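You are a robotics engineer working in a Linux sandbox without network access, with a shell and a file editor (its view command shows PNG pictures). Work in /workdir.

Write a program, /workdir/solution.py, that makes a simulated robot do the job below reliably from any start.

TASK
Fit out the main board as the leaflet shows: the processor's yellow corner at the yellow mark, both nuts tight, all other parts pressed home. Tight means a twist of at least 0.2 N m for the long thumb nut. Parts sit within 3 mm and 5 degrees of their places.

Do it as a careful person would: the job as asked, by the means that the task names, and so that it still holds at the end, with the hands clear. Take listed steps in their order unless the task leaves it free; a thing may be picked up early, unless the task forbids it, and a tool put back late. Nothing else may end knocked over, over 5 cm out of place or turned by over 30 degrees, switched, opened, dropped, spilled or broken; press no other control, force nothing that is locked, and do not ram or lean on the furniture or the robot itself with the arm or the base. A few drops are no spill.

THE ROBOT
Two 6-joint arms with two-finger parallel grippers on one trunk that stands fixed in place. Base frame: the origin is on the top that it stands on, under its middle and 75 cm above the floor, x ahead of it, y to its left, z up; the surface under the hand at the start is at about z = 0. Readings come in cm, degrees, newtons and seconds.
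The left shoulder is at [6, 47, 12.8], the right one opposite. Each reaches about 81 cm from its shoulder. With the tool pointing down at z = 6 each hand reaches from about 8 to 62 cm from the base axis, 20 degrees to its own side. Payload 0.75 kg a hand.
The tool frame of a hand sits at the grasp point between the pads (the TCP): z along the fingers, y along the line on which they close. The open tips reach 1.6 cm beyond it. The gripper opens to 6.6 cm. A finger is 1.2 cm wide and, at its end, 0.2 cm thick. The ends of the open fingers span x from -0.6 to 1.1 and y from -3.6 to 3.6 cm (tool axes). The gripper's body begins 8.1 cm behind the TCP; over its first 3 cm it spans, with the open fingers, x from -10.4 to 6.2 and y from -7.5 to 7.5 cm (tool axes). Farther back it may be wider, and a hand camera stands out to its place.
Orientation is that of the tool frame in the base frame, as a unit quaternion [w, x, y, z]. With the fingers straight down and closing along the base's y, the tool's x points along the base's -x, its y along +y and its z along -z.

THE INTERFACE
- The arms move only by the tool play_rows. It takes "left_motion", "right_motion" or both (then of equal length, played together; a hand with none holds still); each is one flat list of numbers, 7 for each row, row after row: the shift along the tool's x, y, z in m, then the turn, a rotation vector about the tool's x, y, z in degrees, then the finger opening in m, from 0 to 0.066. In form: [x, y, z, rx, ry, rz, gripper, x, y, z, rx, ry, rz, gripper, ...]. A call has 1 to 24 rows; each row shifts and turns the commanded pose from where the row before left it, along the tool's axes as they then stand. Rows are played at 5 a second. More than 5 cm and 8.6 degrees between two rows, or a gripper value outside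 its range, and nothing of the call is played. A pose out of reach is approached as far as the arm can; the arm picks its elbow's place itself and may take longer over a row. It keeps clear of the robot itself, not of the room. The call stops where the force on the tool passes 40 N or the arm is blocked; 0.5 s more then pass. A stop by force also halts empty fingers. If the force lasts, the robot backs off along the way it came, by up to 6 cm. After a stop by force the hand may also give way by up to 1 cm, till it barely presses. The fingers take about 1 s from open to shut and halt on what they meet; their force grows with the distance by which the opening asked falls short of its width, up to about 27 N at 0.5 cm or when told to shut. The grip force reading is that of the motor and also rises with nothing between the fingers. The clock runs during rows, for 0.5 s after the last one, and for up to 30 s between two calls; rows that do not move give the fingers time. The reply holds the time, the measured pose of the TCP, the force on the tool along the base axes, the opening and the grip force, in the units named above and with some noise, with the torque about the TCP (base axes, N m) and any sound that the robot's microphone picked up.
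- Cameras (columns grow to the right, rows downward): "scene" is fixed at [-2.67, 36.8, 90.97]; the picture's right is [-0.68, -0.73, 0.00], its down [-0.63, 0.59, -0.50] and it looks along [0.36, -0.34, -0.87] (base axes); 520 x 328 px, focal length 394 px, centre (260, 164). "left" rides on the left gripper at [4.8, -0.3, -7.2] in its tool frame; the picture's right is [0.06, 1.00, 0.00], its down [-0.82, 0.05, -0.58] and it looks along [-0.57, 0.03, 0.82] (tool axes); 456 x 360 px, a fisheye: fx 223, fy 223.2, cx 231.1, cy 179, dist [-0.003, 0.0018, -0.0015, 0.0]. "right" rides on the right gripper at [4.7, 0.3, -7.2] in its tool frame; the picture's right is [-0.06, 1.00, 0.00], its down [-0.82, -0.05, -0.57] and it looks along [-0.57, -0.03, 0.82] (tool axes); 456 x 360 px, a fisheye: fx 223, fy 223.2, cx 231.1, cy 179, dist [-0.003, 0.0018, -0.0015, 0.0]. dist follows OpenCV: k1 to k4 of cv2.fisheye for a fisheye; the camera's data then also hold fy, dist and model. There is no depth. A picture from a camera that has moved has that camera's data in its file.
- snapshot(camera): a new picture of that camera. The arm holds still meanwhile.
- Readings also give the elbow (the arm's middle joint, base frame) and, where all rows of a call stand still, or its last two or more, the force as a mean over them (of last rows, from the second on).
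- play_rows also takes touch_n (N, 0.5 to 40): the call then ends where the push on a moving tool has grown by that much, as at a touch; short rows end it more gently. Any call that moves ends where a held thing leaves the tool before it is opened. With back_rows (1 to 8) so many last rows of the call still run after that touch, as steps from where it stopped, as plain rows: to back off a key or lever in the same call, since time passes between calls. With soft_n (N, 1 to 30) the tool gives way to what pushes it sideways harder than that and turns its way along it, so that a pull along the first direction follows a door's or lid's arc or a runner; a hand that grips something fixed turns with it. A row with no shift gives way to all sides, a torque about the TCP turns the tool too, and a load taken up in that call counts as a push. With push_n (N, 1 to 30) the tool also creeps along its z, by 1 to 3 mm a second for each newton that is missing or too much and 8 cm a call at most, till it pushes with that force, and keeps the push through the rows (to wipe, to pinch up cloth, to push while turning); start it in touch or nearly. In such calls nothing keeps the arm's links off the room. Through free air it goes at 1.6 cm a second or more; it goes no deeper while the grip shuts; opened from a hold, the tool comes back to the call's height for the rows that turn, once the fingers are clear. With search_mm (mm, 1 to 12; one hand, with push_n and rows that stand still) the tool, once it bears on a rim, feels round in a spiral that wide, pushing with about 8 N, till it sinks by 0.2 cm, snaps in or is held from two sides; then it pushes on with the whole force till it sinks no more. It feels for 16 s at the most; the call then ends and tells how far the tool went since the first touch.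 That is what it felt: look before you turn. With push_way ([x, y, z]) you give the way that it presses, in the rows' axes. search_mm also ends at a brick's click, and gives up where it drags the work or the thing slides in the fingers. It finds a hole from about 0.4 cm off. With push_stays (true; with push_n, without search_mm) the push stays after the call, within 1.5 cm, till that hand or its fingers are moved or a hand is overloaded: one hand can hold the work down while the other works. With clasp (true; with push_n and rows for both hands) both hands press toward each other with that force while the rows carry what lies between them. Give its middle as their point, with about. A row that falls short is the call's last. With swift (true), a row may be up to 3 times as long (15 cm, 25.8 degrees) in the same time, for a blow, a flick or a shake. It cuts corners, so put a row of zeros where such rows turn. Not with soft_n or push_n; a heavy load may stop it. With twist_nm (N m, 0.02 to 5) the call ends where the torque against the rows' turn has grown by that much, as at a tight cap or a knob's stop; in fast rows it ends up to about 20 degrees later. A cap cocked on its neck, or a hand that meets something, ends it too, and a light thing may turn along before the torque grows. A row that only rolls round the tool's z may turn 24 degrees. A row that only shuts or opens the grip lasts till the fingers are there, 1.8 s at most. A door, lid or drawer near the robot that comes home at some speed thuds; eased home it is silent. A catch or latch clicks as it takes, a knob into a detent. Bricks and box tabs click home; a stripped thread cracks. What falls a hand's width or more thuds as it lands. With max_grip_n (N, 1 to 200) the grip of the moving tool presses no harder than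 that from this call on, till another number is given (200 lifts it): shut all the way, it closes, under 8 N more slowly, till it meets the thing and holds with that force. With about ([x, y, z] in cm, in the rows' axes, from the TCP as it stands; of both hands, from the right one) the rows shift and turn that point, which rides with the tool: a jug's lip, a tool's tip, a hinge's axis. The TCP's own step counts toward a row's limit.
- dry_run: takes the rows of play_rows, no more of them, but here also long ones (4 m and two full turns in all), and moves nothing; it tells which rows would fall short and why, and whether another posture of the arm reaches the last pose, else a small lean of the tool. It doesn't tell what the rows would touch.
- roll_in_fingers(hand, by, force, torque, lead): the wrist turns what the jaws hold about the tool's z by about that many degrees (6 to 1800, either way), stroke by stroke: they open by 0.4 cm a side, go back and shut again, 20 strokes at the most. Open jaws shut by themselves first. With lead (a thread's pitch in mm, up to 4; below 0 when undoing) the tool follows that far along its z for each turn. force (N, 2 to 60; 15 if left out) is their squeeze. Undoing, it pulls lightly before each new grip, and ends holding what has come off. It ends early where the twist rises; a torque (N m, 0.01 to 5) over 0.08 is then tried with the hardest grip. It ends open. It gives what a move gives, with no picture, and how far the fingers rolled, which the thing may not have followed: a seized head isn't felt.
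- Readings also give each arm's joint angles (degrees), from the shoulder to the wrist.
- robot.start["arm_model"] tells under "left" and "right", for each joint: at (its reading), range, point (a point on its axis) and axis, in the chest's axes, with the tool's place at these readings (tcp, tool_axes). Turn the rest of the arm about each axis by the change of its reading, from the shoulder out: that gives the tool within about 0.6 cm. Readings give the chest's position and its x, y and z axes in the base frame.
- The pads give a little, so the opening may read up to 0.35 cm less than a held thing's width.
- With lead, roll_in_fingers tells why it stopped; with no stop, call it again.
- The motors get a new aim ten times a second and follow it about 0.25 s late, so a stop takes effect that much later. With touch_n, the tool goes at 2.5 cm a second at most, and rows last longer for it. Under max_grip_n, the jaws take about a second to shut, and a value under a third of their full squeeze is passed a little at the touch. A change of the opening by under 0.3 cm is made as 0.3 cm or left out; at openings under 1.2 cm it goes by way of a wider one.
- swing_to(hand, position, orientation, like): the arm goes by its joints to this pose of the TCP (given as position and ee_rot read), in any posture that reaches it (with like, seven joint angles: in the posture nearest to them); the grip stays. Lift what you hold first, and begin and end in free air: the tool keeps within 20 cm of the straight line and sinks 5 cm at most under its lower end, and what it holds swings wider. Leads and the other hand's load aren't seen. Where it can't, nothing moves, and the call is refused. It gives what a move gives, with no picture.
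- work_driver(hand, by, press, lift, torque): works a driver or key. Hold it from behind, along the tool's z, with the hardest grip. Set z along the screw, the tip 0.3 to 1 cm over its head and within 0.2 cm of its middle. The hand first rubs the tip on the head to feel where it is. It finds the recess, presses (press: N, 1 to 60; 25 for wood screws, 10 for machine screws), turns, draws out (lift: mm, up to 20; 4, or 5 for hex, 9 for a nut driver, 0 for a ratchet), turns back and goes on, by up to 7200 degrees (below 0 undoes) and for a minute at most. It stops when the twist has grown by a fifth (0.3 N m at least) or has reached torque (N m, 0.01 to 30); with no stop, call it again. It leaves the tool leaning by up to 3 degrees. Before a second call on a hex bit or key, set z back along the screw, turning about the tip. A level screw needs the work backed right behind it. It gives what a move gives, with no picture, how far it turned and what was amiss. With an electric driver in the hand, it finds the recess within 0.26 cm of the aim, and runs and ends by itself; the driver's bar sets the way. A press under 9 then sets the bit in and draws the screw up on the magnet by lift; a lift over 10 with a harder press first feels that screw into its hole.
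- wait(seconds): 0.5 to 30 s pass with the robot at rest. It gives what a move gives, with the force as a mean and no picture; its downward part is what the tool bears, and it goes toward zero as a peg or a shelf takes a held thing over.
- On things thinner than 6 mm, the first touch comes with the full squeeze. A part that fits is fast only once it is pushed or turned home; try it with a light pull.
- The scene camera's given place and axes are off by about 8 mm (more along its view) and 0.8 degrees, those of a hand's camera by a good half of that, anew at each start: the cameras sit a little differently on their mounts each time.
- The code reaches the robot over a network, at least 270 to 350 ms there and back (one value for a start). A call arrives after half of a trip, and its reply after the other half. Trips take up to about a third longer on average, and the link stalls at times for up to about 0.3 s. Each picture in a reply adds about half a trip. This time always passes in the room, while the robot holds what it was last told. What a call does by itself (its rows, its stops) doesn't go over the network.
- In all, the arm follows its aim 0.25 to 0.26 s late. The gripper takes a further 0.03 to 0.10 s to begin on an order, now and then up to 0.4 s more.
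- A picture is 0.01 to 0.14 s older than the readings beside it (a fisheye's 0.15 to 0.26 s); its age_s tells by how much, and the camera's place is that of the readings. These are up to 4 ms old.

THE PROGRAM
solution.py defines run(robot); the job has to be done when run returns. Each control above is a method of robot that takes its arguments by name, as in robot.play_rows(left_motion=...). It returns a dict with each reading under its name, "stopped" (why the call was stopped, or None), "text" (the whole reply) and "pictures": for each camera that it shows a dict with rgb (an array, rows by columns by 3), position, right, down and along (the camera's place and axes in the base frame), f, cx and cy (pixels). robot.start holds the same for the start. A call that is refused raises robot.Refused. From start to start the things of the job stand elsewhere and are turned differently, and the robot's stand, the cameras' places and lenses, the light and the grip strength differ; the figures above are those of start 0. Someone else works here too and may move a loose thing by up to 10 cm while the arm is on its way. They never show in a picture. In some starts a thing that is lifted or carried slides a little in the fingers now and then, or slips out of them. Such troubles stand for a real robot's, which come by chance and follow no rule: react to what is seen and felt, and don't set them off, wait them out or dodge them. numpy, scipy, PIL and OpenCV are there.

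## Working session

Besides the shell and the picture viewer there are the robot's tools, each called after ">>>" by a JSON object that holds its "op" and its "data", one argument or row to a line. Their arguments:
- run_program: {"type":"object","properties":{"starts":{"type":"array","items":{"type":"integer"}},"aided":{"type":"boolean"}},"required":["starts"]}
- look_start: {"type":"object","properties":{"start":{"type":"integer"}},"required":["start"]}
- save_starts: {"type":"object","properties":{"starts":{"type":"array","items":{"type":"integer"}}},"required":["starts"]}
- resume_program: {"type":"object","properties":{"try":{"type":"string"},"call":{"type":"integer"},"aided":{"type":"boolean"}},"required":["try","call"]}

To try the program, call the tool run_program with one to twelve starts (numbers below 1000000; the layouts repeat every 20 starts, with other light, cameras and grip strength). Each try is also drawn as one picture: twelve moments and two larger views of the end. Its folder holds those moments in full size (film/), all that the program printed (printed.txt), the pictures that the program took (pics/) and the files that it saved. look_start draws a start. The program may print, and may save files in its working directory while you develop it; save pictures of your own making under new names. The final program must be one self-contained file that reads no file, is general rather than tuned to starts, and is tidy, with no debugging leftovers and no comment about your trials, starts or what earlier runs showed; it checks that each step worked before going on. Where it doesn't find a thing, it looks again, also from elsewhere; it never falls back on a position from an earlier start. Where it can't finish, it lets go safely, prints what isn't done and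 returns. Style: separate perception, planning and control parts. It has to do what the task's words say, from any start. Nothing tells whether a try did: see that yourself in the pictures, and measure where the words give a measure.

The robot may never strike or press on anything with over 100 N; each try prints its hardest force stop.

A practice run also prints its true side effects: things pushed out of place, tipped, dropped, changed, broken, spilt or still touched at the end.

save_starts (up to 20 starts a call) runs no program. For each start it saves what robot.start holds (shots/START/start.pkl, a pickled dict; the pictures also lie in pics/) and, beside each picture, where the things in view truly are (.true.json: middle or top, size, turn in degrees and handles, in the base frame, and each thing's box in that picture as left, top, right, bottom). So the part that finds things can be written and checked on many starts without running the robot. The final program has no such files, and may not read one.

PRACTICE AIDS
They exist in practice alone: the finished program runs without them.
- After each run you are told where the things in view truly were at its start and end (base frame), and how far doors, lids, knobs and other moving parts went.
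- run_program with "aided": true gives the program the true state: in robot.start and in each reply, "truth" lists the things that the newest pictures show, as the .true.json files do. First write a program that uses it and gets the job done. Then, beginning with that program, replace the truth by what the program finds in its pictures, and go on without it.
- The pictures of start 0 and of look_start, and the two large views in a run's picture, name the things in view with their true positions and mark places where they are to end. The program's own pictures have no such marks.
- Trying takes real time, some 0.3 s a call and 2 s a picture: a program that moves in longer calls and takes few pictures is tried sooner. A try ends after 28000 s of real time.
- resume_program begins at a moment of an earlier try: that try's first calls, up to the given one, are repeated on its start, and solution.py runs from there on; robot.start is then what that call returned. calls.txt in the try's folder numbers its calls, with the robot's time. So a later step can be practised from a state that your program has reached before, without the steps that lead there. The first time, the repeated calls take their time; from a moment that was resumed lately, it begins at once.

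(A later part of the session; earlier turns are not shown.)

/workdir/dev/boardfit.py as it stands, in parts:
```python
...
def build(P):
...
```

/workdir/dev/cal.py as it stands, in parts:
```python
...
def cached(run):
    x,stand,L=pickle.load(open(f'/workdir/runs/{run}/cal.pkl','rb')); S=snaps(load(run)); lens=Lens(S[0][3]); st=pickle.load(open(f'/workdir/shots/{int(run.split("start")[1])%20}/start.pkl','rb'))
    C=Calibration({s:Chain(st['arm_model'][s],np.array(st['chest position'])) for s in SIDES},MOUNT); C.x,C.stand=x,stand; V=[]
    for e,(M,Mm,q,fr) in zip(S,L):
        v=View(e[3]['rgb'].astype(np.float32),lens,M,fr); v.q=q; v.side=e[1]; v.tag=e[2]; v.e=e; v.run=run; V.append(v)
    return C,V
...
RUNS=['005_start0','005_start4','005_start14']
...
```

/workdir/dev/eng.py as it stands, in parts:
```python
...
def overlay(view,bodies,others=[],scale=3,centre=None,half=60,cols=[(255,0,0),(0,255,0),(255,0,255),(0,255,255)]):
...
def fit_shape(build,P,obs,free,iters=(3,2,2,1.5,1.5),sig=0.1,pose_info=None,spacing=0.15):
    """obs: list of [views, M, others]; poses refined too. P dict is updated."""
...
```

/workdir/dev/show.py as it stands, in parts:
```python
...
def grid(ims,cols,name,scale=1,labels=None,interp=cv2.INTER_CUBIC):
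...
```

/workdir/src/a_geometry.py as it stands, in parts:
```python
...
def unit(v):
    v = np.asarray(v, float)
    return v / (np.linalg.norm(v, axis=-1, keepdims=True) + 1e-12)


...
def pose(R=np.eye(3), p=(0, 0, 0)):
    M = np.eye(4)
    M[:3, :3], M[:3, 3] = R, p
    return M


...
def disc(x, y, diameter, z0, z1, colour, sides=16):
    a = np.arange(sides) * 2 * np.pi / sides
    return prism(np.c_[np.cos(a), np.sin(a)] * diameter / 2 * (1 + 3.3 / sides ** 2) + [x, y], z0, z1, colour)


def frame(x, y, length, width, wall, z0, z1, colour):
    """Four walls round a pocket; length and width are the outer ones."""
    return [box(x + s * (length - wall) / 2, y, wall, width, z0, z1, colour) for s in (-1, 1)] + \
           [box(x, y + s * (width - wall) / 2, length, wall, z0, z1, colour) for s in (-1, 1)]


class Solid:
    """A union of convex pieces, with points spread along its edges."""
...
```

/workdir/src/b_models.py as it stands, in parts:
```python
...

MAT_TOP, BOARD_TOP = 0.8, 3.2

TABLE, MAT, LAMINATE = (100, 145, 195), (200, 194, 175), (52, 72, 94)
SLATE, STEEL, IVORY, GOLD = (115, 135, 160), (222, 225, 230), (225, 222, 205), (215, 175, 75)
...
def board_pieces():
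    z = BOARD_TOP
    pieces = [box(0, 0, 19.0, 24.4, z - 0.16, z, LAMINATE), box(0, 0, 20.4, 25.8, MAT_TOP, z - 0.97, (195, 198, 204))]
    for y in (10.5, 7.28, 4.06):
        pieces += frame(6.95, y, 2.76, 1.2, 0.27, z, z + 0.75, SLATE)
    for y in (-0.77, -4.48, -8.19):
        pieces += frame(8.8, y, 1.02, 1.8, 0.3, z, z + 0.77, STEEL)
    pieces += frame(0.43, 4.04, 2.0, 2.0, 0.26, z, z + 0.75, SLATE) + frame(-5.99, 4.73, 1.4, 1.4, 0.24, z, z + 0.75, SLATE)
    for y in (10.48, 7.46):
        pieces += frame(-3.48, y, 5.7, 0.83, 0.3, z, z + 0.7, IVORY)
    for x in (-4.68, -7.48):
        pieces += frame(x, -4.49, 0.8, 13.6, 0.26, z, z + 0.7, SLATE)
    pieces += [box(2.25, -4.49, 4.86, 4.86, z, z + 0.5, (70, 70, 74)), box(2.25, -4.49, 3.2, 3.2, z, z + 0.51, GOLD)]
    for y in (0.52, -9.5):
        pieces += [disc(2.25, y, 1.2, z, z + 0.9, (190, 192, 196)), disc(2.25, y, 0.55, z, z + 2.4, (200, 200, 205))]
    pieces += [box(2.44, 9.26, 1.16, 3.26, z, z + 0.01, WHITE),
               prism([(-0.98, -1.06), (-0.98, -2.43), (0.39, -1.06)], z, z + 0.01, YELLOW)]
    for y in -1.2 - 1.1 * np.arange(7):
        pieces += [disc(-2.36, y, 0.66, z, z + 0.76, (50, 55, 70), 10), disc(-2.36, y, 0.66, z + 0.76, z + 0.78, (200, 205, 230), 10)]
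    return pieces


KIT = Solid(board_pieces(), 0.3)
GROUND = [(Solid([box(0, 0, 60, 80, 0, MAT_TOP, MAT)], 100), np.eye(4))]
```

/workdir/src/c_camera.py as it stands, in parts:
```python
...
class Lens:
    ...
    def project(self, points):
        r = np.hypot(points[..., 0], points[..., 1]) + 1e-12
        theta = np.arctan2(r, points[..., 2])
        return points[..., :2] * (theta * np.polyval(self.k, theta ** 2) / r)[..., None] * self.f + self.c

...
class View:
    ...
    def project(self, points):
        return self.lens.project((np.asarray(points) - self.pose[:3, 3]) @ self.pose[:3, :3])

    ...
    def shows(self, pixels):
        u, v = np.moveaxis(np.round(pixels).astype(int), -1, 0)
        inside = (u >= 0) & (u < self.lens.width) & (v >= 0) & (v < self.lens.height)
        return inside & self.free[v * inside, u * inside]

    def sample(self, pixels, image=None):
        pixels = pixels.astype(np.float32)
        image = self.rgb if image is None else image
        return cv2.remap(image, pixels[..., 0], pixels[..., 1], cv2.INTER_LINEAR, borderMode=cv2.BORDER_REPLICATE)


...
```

View /workdir/v/a.png

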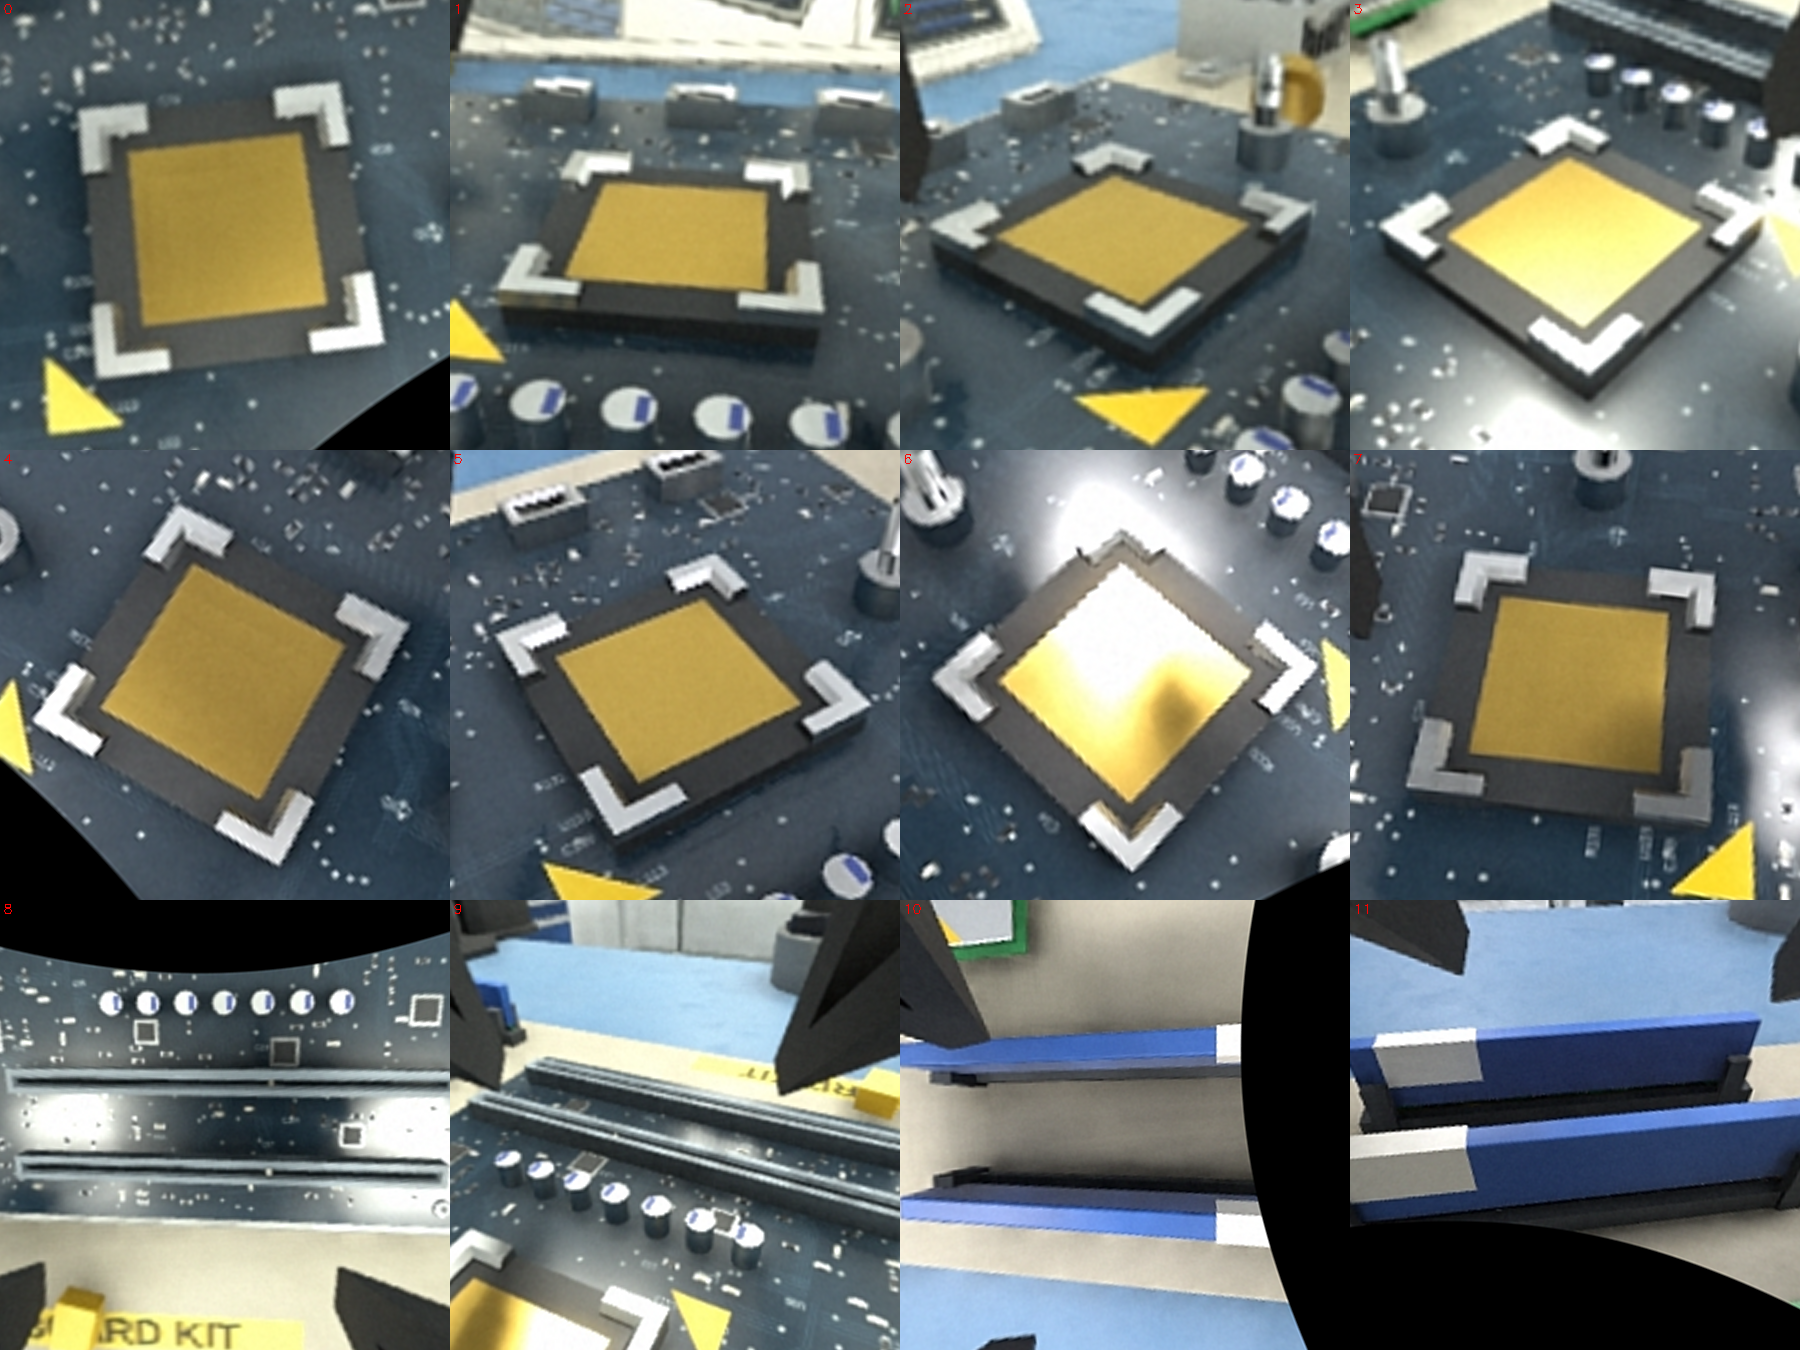

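View /workdir/v/b.png

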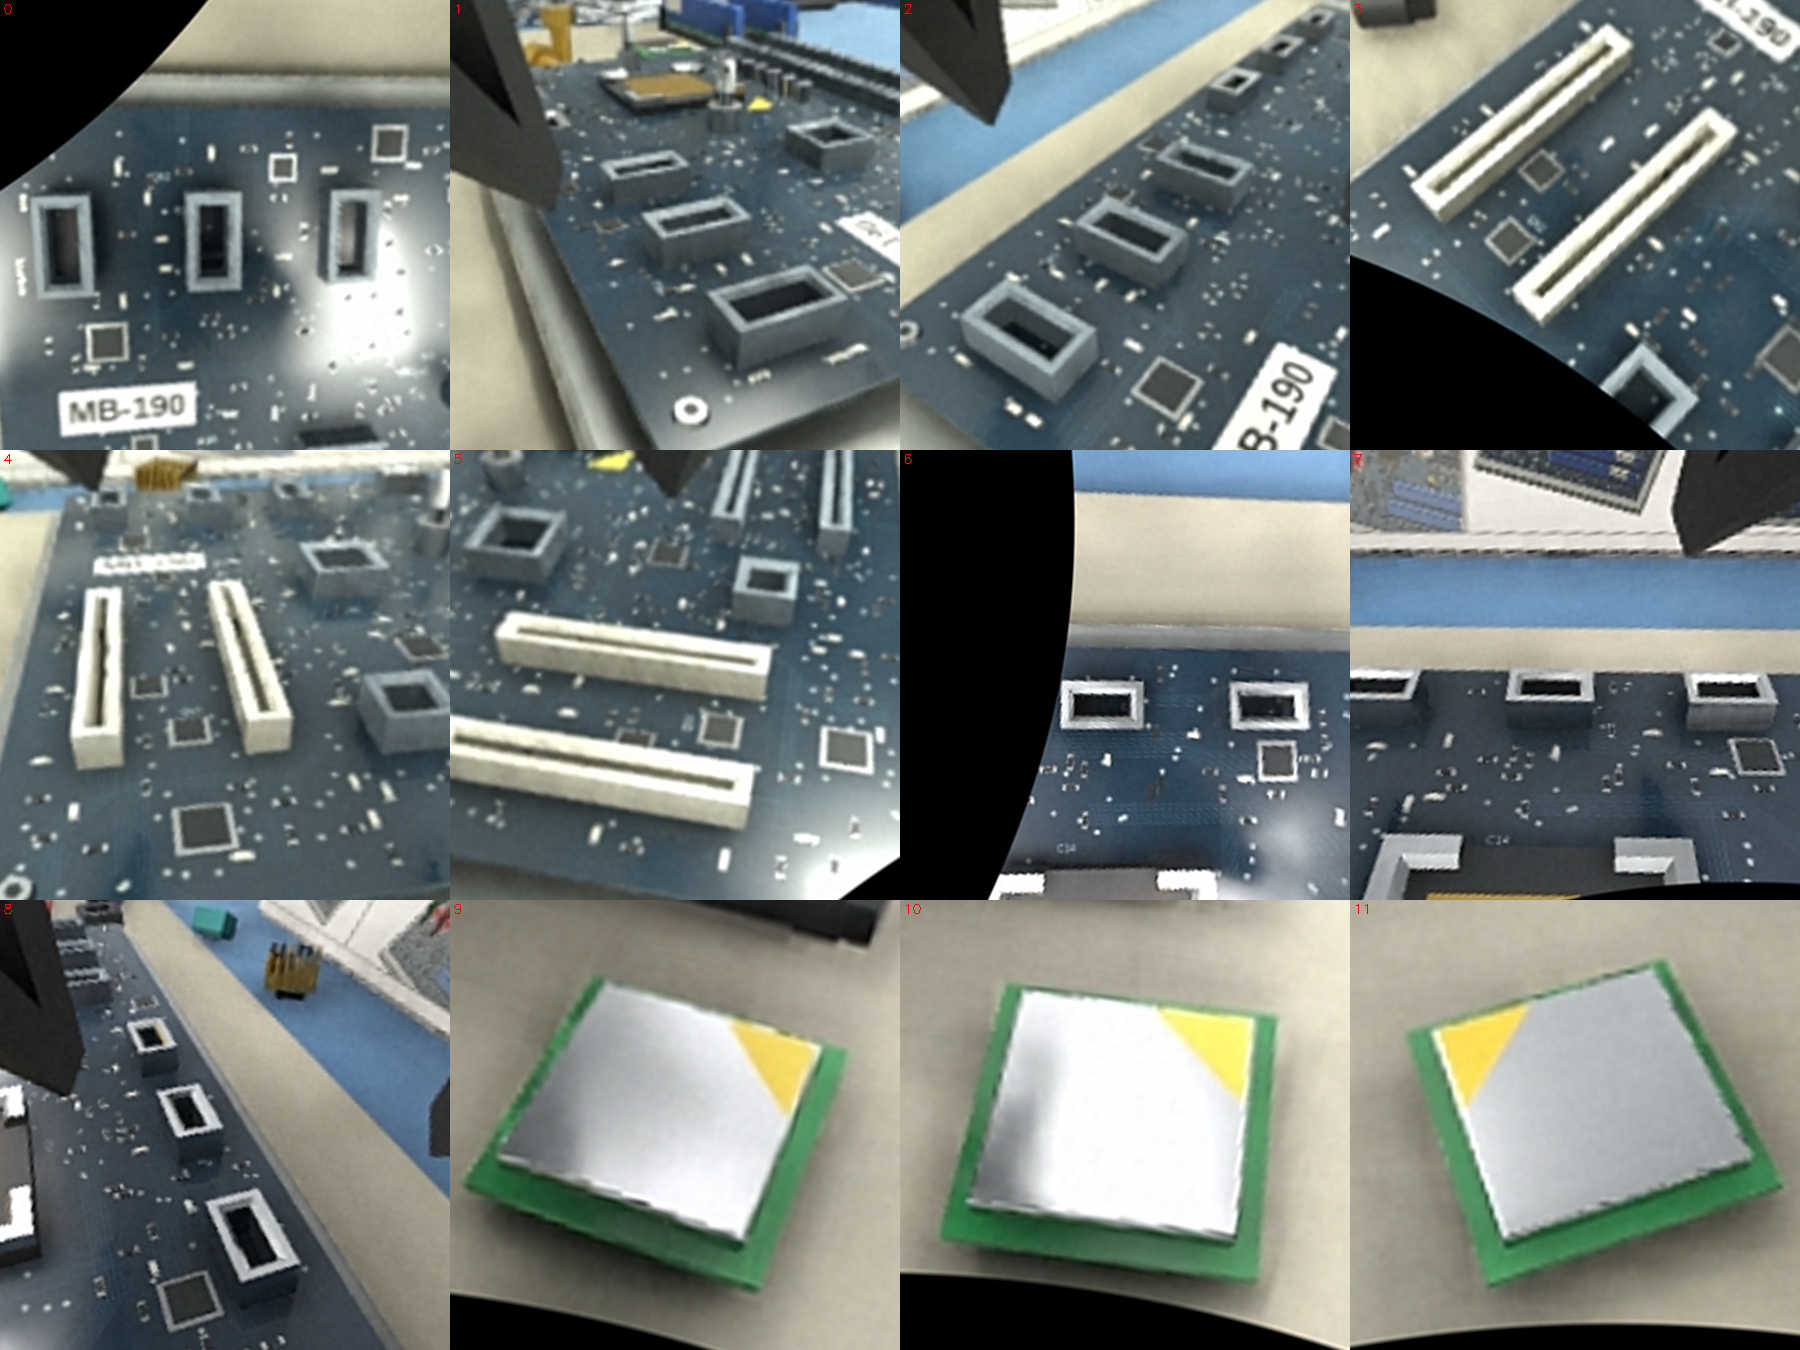

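```bash
cd /workdir/dev; cat > fix.py <<'E'
from cal import *
V=[]
for r in RUNS+['006_start0']: V+=[v for v in cached(r)[1] if v.tag not in('finger','other','stand')]
I=np.eye(4); H=(95,98,104); z=MAT_TOP
def near(c,d=24):
    c=np.array(c,float); return [v for v in V if np.linalg.norm(v.pose[:3,3]-c)<d and v.shows(v.project(c))]
def fit(name,build,P,c,others=GROUND,d=24,iters=(5,4,3,2,2,1.5,1.5,1.5)):
    vs=near(c,d); print(name,len(vs),end=' '); fit_shape(build,P,[[vs,I,others]],list(P),iters,sig=0.3)
    vs=sorted(vs,key=lambda v:np.linalg.norm(v.pose[:3,3]-c))[:4]; S=Solid(build(P))
    return [overlay(v,[(S,I)],others,3,c,50) for v in vs[:2]]
ims=[]
hold=lambda P: frame(P['x'],P['y'],P['l'],P['w'],P['t'],z,z+P['h'],H)
for x,y,l,w in [(-11,20,1.5,2.3),(-11,26,1.5,2.3),(-11,32,1.5,2.3),(-4,20,2.6,1.6),(-4,26,2.6,1.6),(-4,32,2.6,1.6),(3.5,20,1.8,1.8),(9.5,20,2.4,2.4)]:
    i=fit('holder',hold,dict(x=x,y=y,l=l,w=w,t=0.5,h=0.8),[x,y,1.4])
    if y==20: ims+=i[:1]
def cardholder(P):
    out=frame(P['x'],P['y'],P['l'],P['w'],P['t'],z,z+P['h'],H)
    return out+[box(P['x2']+s*P['fx'],P['y']+t*P['fy'],P['fl'],P['fw'],z,z+P['fh'],H) for s in(-1,1) for t in(-1,1)]
for y in(27.5,33): ims+=fit('cardholder',cardholder,dict(x=7,x2=7,y=y,l=6.2,w=1.2,t=0.45,h=0.8,fx=3.3,fy=0.35,fl=0.6,fw=0.4,fh=2.0),[7,y,1.5])
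for y in(-17.5,-22.7): ims+=fit('peg',lambda P:[disc(P['x'],P['y'],P['d'],z,z+P['h'],H)],dict(x=2.5,y=y,d=0.5,h=1.2),[2.5,y,1.5])[:1]
def mem(P):
    x,y=P['x'],P['y']
    return [box(x,y,P['t'],P['l'],P['z0'],P['z1'],(70,110,215)),box(x,y+P['ly'],P['t']+0.02,P['ll'],P['lz'],P['z1']+0.01,WHITE),box(x,y,P['w'],P['L'],z,z+P['h'],(55,55,60))]+\
      [box(x+t*P['fx'],y+s*P['fy'],P['fw'],P['fl'],z,z+P['fh'],(55,55,60)) for s in(-1,1) for t in(-1,1)]
for x in(-9.5,-14.1): ims+=fit('mem',mem,dict(x=x,y=-25,t=0.7,l=13.3,z0=1.8,z1=4.3,ly=-4.4,ll=2.5,lz=2.9,w=1.2,L=14,h=0.8,fx=0.6,fy=6.1,fw=0.35,fl=0.6,fh=2.2),[x,-25,2.5])
b=BOARD_TOP
def cpu(P):
    x,y,o,t,l=P['x'],P['y'],P['o'],P['t'],P['l']
    out=[box(x,y,P['b'],P['b'],b,b+P['h'],(75,75,78)),box(x,y,P['g'],P['g'],b,b+P['h']+0.01,GOLD)]
    for s in(-1,1):
        for u in(-1,1): out+=[box(x+s*(o-t/2),y+u*(o-l/2),t,l,b+P['h'],b+P['H'],STEEL),box(x+s*(o-l/2),y+u*(o-t/2),l,t,b+P['h'],b+P['H'],STEEL)]
    return out
ims+=fit('cpu',cpu,dict(x=2.25,y=-4.49,b=4.86,g=3.2,h=0.5,H=0.72,o=2.43,t=0.45,l=1.25),[2.25,-4.5,3.7],[(Solid(board_pieces()[:1],100),I)],16,(3,2,2,1.5,1.5,1.5))
ims+=fit('mat',lambda P:[box(P['x'],P['y'],P['l'],P['w'],0,P['h'],MAT),box(P['lx'],P['ly'],P['ll'],P['lw'],0,P['h']+0.01,(235,220,95))],dict(x=-1.5,y=0,l=32,w=74,h=0.8,lx=-16,ly=0,ll=1.8,lw=15),[-16,0,0.8],[(Solid([box(0,0,100,140,-1,0,TABLE)],1000),I),(KIT,I)],50,(4,3,2,2))
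grid(ims,6,'a')
E
time python fix.py
```

```text
holder 32 med px 0.274 x=-11.009 y=20.055 l=1.566 w=2.303 t=0.489 h=1.073
holder 25 med px 0.401 x=-10.996 y=26.042 l=1.527 w=2.314 t=0.472 h=1.071
holder 17 med px 0.365 x=-11.040 y=32.084 l=1.538 w=2.310 t=0.478 h=1.059
holder 51 med px 0.348 x=-3.996 y=20.045 l=2.712 w=1.707 t=0.488 h=1.040
holder 45 med px 0.414 x=-3.983 y=26.052 l=2.706 w=1.710 t=0.486 h=1.069
holder 35 med px 0.355 x=-4.005 y=32.080 l=2.712 w=1.716 t=0.489 h=1.033
holder 56 med px 0.37 x=3.520 y=20.049 l=1.897 w=1.877 t=0.482 h=1.029
holder 52 med px 0.401 x=9.514 y=20.055 l=2.492 w=2.485 t=0.479 h=1.060
cardholder 58 med px 0.374 x=7.018 x2=7.062 y=27.409 l=6.308? w=1.475 t=0.712 h=0.866 fx=3.270 fy=0.283 fl=0.764 fw=0.350 fh=2.079
cardholder 43 med px 0.303 x=7.041 x2=7.028 y=32.921 l=6.048? w=1.382 t=0.664 h=0.875 fx=3.323 fy=0.342 fl=0.770 fw=0.415 fh=2.224
peg 67 med px 0.323 x=2.570 y=-17.496 d=0.502 h=1.325
peg 57 med px 0.327 x=2.511 y=-22.675 d=0.510 h=1.327
mem 45 med px 0.353 x=-9.489 y=-24.988 t=0.760 l=13.207 z0=2.127 z1=4.479 ly=-4.212 ll=3.063 lz=2.950 w=1.049 L=13.875 h=1.373 fx=0.583 fy=6.139 fw=0.376 fl=0.792 fh=2.364
mem 39 med px 0.377 x=-14.078 y=-25.009 t=0.709 l=13.234 z0=2.069 z1=4.476 ly=-4.206 ll=3.046 lz=2.951 w=0.762 L=13.965 h=1.165 fx=0.565 fy=6.128 fw=0.413 fl=0.795 fh=2.382
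cpu 27 med px 0.162 x=2.247 y=-4.491 b=4.812 g=3.230 h=0.377 H=0.682 o=2.417 t=0.355 l=1.225
mat 92 med px 0.24 x=-1.515 y=0.035 l=31.891 w=73.967 h=0.979 lx=-15.939 ly=0.010 ll=1.853 lw=15.043
real	0m9.582s
user	0m8.940s
sys	0m0.624s
```

View /workdir/v/a.png

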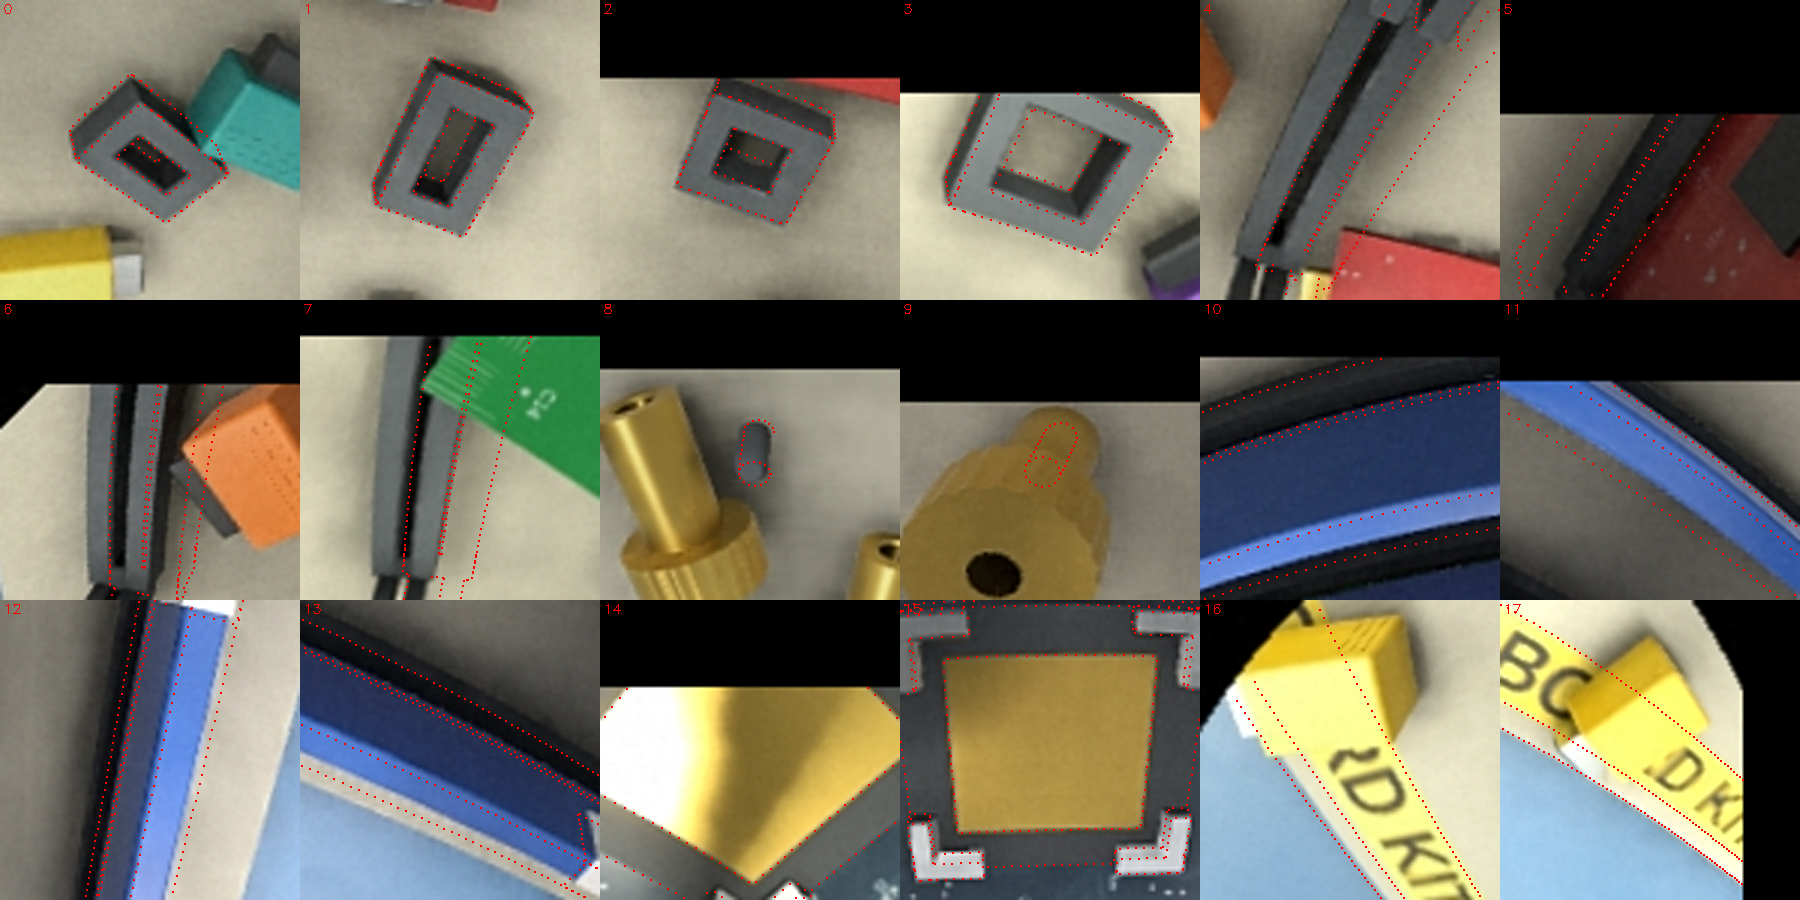

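```bash
cd /workdir/dev; sed -i 's/MAT_TOP, BOARD_TOP = 0.8, 3.2/MAT_TOP, BOARD_TOP = 0.8, 3.0/' ../src/b_models.py; sed -i 's/frame(6.95, y, 2.76, 1.2, 0.27/frame(6.95, y, 2.26, 1.2, 0.27/' ../src/b_models.py; python cal.py 005_start0 005_start4 005_start14 006_start0 | grep -A3 base; cat > fix2.py <<'E'
exec(open('fix.py').read().split("hold=lambda")[0])
b=BOARD_TOP; pcb=[(Solid(board_pieces()[:1],100),I)]
def sock(c): return lambda P: frame(P['x'],P['y'],P['l'],P['w'],P['t'],b,b+P['h'],c)
it=(3,2,2,1.5,1.5,1.5)
for y in(10.5,7.28,4.06): ims+=fit('mod',sock(SLATE),dict(x=6.95,y=y,l=2.26,w=1.25,t=0.27,h=0.75),[6.95,y,3.7],pcb,17,it)[:1]
for y in(-0.77,-4.48,-8.19): ims+=fit('plug',sock(STEEL),dict(x=8.8,y=y,l=1.02,w=1.8,t=0.3,h=0.75),[8.8,y,3.7],pcb,17,it)[:1]
ims+=fit('cool',sock(SLATE),dict(x=.43,y=4.04,l=2,w=2,t=0.26,h=0.75),[.43,4,3.7],pcb,16,it)[:1]
ims+=fit('beep',sock(SLATE),dict(x=-5.99,y=4.73,l=1.4,w=1.4,t=0.26,h=0.75),[-6,4.7,3.7],pcb,16,it)[:1]
for y in(10.48,7.46): ims+=fit('card',sock(IVORY),dict(x=-3.48,y=y,l=5.7,w=.83,t=0.3,h=0.7),[-3.5,y,3.7],pcb,16,it)[:1]
for x in(-4.68,-7.48): ims+=fit('mem',sock(SLATE),dict(x=x,y=-4.49,l=.8,w=13.6,t=0.26,h=0.7),[x,-4.5,3.7],pcb,16,it)[:1]
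for y in(0.52,-9.5): ims+=fit('post',lambda P:[disc(P['x'],P['y'],P['D'],b,b+P['h'],(190,192,196)),disc(P['x'],P['y'],P['d'],b,b+P['H'],(200,200,205))],dict(x=2.25,y=y,D=1.2,d=.55,h=.9,H=2.3),[2.25,y,4.5],pcb,16,it)[:1]
def cardholder(P):
    out=frame(P['x'],P['y'],P['l'],P['w'],P['t'],z,z+P['h'],H)
    return out+[box(P['x']+s*P['fx'],P['y']+t*P['fy'],P['fl'],P['fw'],z,z+P['fh'],H) for s in(-1,1) for t in(-1,1)]
V0=V; V=[v for v in V0 if v.run!='005_start14']
for y in(28,33.5): ims+=fit('cardholder',cardholder,dict(x=7,y=y,l=7.4,w=1.05,t=0.4,h=0.8,fx=3.3,fy=0.32,fl=0.77,fw=0.4,fh=2.0),[7,y,1.5])
V=V0
fit('tray',lambda P:[box(P['x'],P['y'],P['l'],P['w'],b-0.16,b,LAMINATE),box(P['X'],P['Y'],P['L'],P['W'],z,P['h'],(195,198,204))],dict(x=0,y=0,l=19,w=24.4,X=0,Y=0,L=20.4,W=25.8,h=2.03),[0,0,3],GROUND,30,it)
grid(ims,6,'a')
E
time python fix2.py
```

```text
005_start0 base [-36.9   -3.04   0.03] [ 0.08 -0.06  0.07] 42 95
  off [-1.18  0.23  0.34  3.05  0.81  2.65] give [ 0.    0.    0.01 -0.27 -0.4  -0.  ] cam [ 0.67  0.07 -0.21] [-0.28  0.3   0.15]
  off [ 0.57  0.43  0.1  -1.31  1.32 -0.62] give [ 0.   -0.01 -0.08 -0.17 -0.01 -0.  ] cam [-0.29 -0.15  0.3 ] [-0.42 -0.47 -0.02]
  rms [0.03 0.03 0.03] [0.07 0.08 0.07]
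005_start4 base [-37.57   1.62  -0.04] [ 0.02 -0.11  0.57] 46 94
  off [-2.17  0.45 -0.16  4.92 -1.91  2.17] give [ 0.    0.02 -0.02 -0.06 -0.09 -0.  ] cam [-0.46 -0.38  0.02] [0.21 0.23 0.19]
  off [-0.66  0.37 -0.33  1.15  0.59 -6.91] give [ 0.   -0.01  0.06 -0.19 -0.05  0.  ] cam [ 0.   -0.13 -0.31] [-0.4  -0.15 -0.42]
  rms [0.03 0.03 0.04] [0.06 0.09 0.08]
005_start14 base [-37.18   6.84  -0.27] [0.06 0.11 0.01] 36 87
  off [ 0.25 -0.22  0.08  0.01  2.    1.51] give [ 0.    0.02 -0.06 -0.33 -0.05 -0.  ] cam [-0.52 -0.26  0.14] [-0.04 -0.01  0.13]
  off [-1.12 -0.39  0.01  3.36  1.32  0.22] give [ 0.    0.04 -0.06 -0.23 -0.28 -0.  ] cam [-0.44 -0.23 -0.2 ] [-0.18 -0.26  0.04]
  rms [0.04 0.03 0.02] [0.06 0.07 0.06]
006_start0 base [-36.86  -3.16  -0.04] [ 0.11 -0.09  0.2 ] 46 83
  off [-1.17  0.31  0.32  3.1   0.81  2.69] give [ 0.   -0.02  0.02 -0.36 -0.41 -0.  ] cam [ 0.69  0.07 -0.21] [-0.39  0.34  0.15]
  off [ 0.55  0.59 -0.13 -1.31  1.41 -0.66] give [ 0.   -0.02 -0.06 -0.33 -0.18  0.  ] cam [-0.27 -0.15  0.23] [-0.41 -0.53 -0.02]
  rms [0.03 0.03 0.04] [0.08 0.09 0.08]
mod 20 med px 0.318 x=7.000 y=10.478 l=2.261 w=1.191 t=0.268 h=0.741
mod 20 med px 0.306 x=6.893 y=7.274 l=2.365 w=1.189 t=0.274 h=0.741
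mod 18 med px 0.271 x=6.903 y=4.059 l=2.425 w=1.188 t=0.246 h=0.742
plug 13 med px 0.334 x=8.818 y=-0.776 l=0.951 w=1.800 t=0.352 h=0.730
plug 16 med px 0.256 x=8.779 y=-4.482 l=0.881 w=1.794 t=0.301 h=0.748
plug 15 med px 0.213 x=8.873 y=-8.196 l=1.116 w=1.789 t=0.322 h=0.775
cool 24 med px 0.186 x=0.441 y=4.047 l=1.989 w=1.995 t=0.221 h=0.760
beep 28 med px 0.19 x=-5.985 y=4.744 l=1.385 w=1.393 t=0.233 h=0.770
card 17 med px 0.25 x=-3.484 y=10.469 l=5.686 w=0.831 t=0.321 h=0.700
card 18 med px 0.287 x=-3.482 y=7.459 l=5.683 w=0.823 t=0.314 h=0.704
mem 35 med px 0.304 x=-4.672 y=-4.492 l=0.784 w=13.600 t=0.264 h=0.705
mem 28 med px 0.192 x=-7.481 y=-4.479 l=0.788 w=13.577 t=0.241 h=0.719
post 29 med px 0.174 x=2.257 y=0.531 D=1.208 d=0.598 h=0.894 H=2.337
post 29 med px 0.224 x=2.248 y=-9.499 D=1.202 d=0.547 h=0.918 H=2.407
cardholder 36 med px 0.394 x=7.029 y=28.015 l=7.457 w=1.294 t=0.510 h=0.689 fx=3.400 fy=0.295 fl=0.762 fw=0.374 fh=2.077
cardholder 22 med px 0.461 x=7.035 y=33.570 l=7.549 w=1.310 t=0.508 h=0.593 fx=3.409 fy=0.297 fl=0.760 fw=0.382 fh=2.033
tray 90 med px 0.175 x=0.017 y=0.017 l=18.977 w=24.408 X=-0.018 Y=0.050 L=20.388 W=25.876 h=1.976
real	0m5.195s
user	0m4.786s
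sys	0m0.408s
```

```bash
cd /workdir/dev; cat > t4.py <<'E'
exec(open('fix.py').read().split("hold=lambda")[0])
ims=[]
for c in [(7,10.48),(7,7.27),(7,4.06),(8.8,-0.78),(8.8,-4.48),(8.8,-8.19),(0.44,4.04),(-5.99,4.74),(-3.48,10.47)]:
    c=np.r_[c,3.75]; vs=[v for v in near(c,19) if unit(v.pose[:3,3]-c)[2]>0.75]; g=np.arange(-1.6,1.6,0.01)
    P=c+np.dstack([*np.meshgrid(-g,-g,indexing='ij'),np.zeros((len(g),len(g)))]); A=np.median([v.sample(v.project(P)) for v in vs],0); print(len(vs),end=' ')
    gr=A.mean(2); px=gr[:,150:170].mean(1); py=gr[150:170].mean(0)
    for p,k in((px,0),(py,1)):
        d=np.gradient(cv2.GaussianBlur(p,(1,9),2).ravel()); i=[j for j in range(3,len(d)-3) if abs(d[j])>0.25*np.abs(d).max() and abs(d[j])==np.abs(d[max(0,j-8):j+9]).max()]
        print((c[k]-g[i]).round(2),end=' ')
    print(); ims.append(A)
grid(ims,5,'a')
E
python t4.py
```

```text
12 [7.77 7.44 5.8  5.53] [11.28 11.05 10.81 10.18  9.87] 
13 [7.74 7.44 5.77 5.55] [8.67 7.85 7.63 6.99 6.68] 
11 [7.77 7.44 5.75 5.57] [4.65 4.47 3.77 3.47 3.2  3.09] 
4 [8.93 8.72 8.36 7.84 7.68] [ 0.11 -0.02 -0.37 -0.55 -0.71 -0.82 -0.96 -1.17 -1.33 -1.66 -1.77] 
6 [8.67 8.37 7.86 7.66] [-3.6  -3.79 -4.04 -4.15 -4.52 -5.11 -5.3  -5.95] 
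10 [8.65 8.33 7.87 7.64] [-6.69 -6.84 -7.03 -7.2  -7.37 -7.49 -7.63 -8.02 -8.37 -8.8  -8.92 -9.13] 
21 [ 1.44  1.14 -0.34 -0.55] [5.05 4.86 3.3  3.04] 
23 [-5.28 -5.56 -6.41 -6.69] [5.45 5.15 4.32 4.06] 
15 [-2.02 -2.12 -2.34 -2.68 -2.93 -3.2  -3.53 -3.74 -3.87 -4.01 -4.29 -4.66 -4.87] [10.91 10.57 10.39 10.07] 
```

```bash
cd /workdir/dev; cat > fix3.py <<'E'
exec(open('fix2.py').read().split("for y in(10.5")[0])
for y in(10.48,7.27,4.06): ims+=fit('mod',sock(SLATE),dict(x=6.65,y=y,l=2.2,w=1.2,t=0.25,h=0.75),[6.65,y,3.7],pcb,17,it)[:1]
for y in(-0.77,-4.48,-8.19): ims+=fit('plug',sock(STEEL),dict(x=8.17,y=y,l=1.04,w=1.8,t=0.25,h=0.75),[8.17,y,3.7],pcb,17,it)[:1]
E
python fix3.py; python - <<'E'
import re
p='/workdir/src/b_models.py'; s=open(p).read()
s=s.replace("frame(6.95, y, 2.26, 1.2, 0.27","frame(6.66, y, 2.2, 1.2, 0.25").replace("frame(8.8, y, 1.02, 1.8, 0.3, z, z + 0.77","frame(8.17, y, 1.04, 1.8, 0.25, z, z + 0.75")
open(p,'w').write(s)
E
cat > t5.py <<'E'
from cal import *
C,V=cached('006_start0')
grid([overlay(V[i],[(KIT,np.eye(4))],GROUND,2) for i in (2,5,25,29)],2,'a')
E
python t5.py
```

```text
mod 20 med px 0.315 x=6.636 y=10.480 l=2.175 w=1.183 t=0.255 h=0.763
mod 19 med px 0.272 x=6.645 y=7.280 l=2.183 w=1.183 t=0.258 h=0.763
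mod 19 med px 0.246 x=6.651 y=4.068 l=2.188 w=1.187 t=0.213 h=0.766
plug 14 med px 0.32 x=8.144 y=-0.770 l=1.001 w=1.793 t=0.237 h=0.765
plug 17 med px 0.295 x=8.126 y=-4.488 l=1.008 w=1.785 t=0.253 h=0.765
plug 18 med px 0.256 x=8.121 y=-8.200 l=1.015 w=1.786 t=0.203 h=0.782
```

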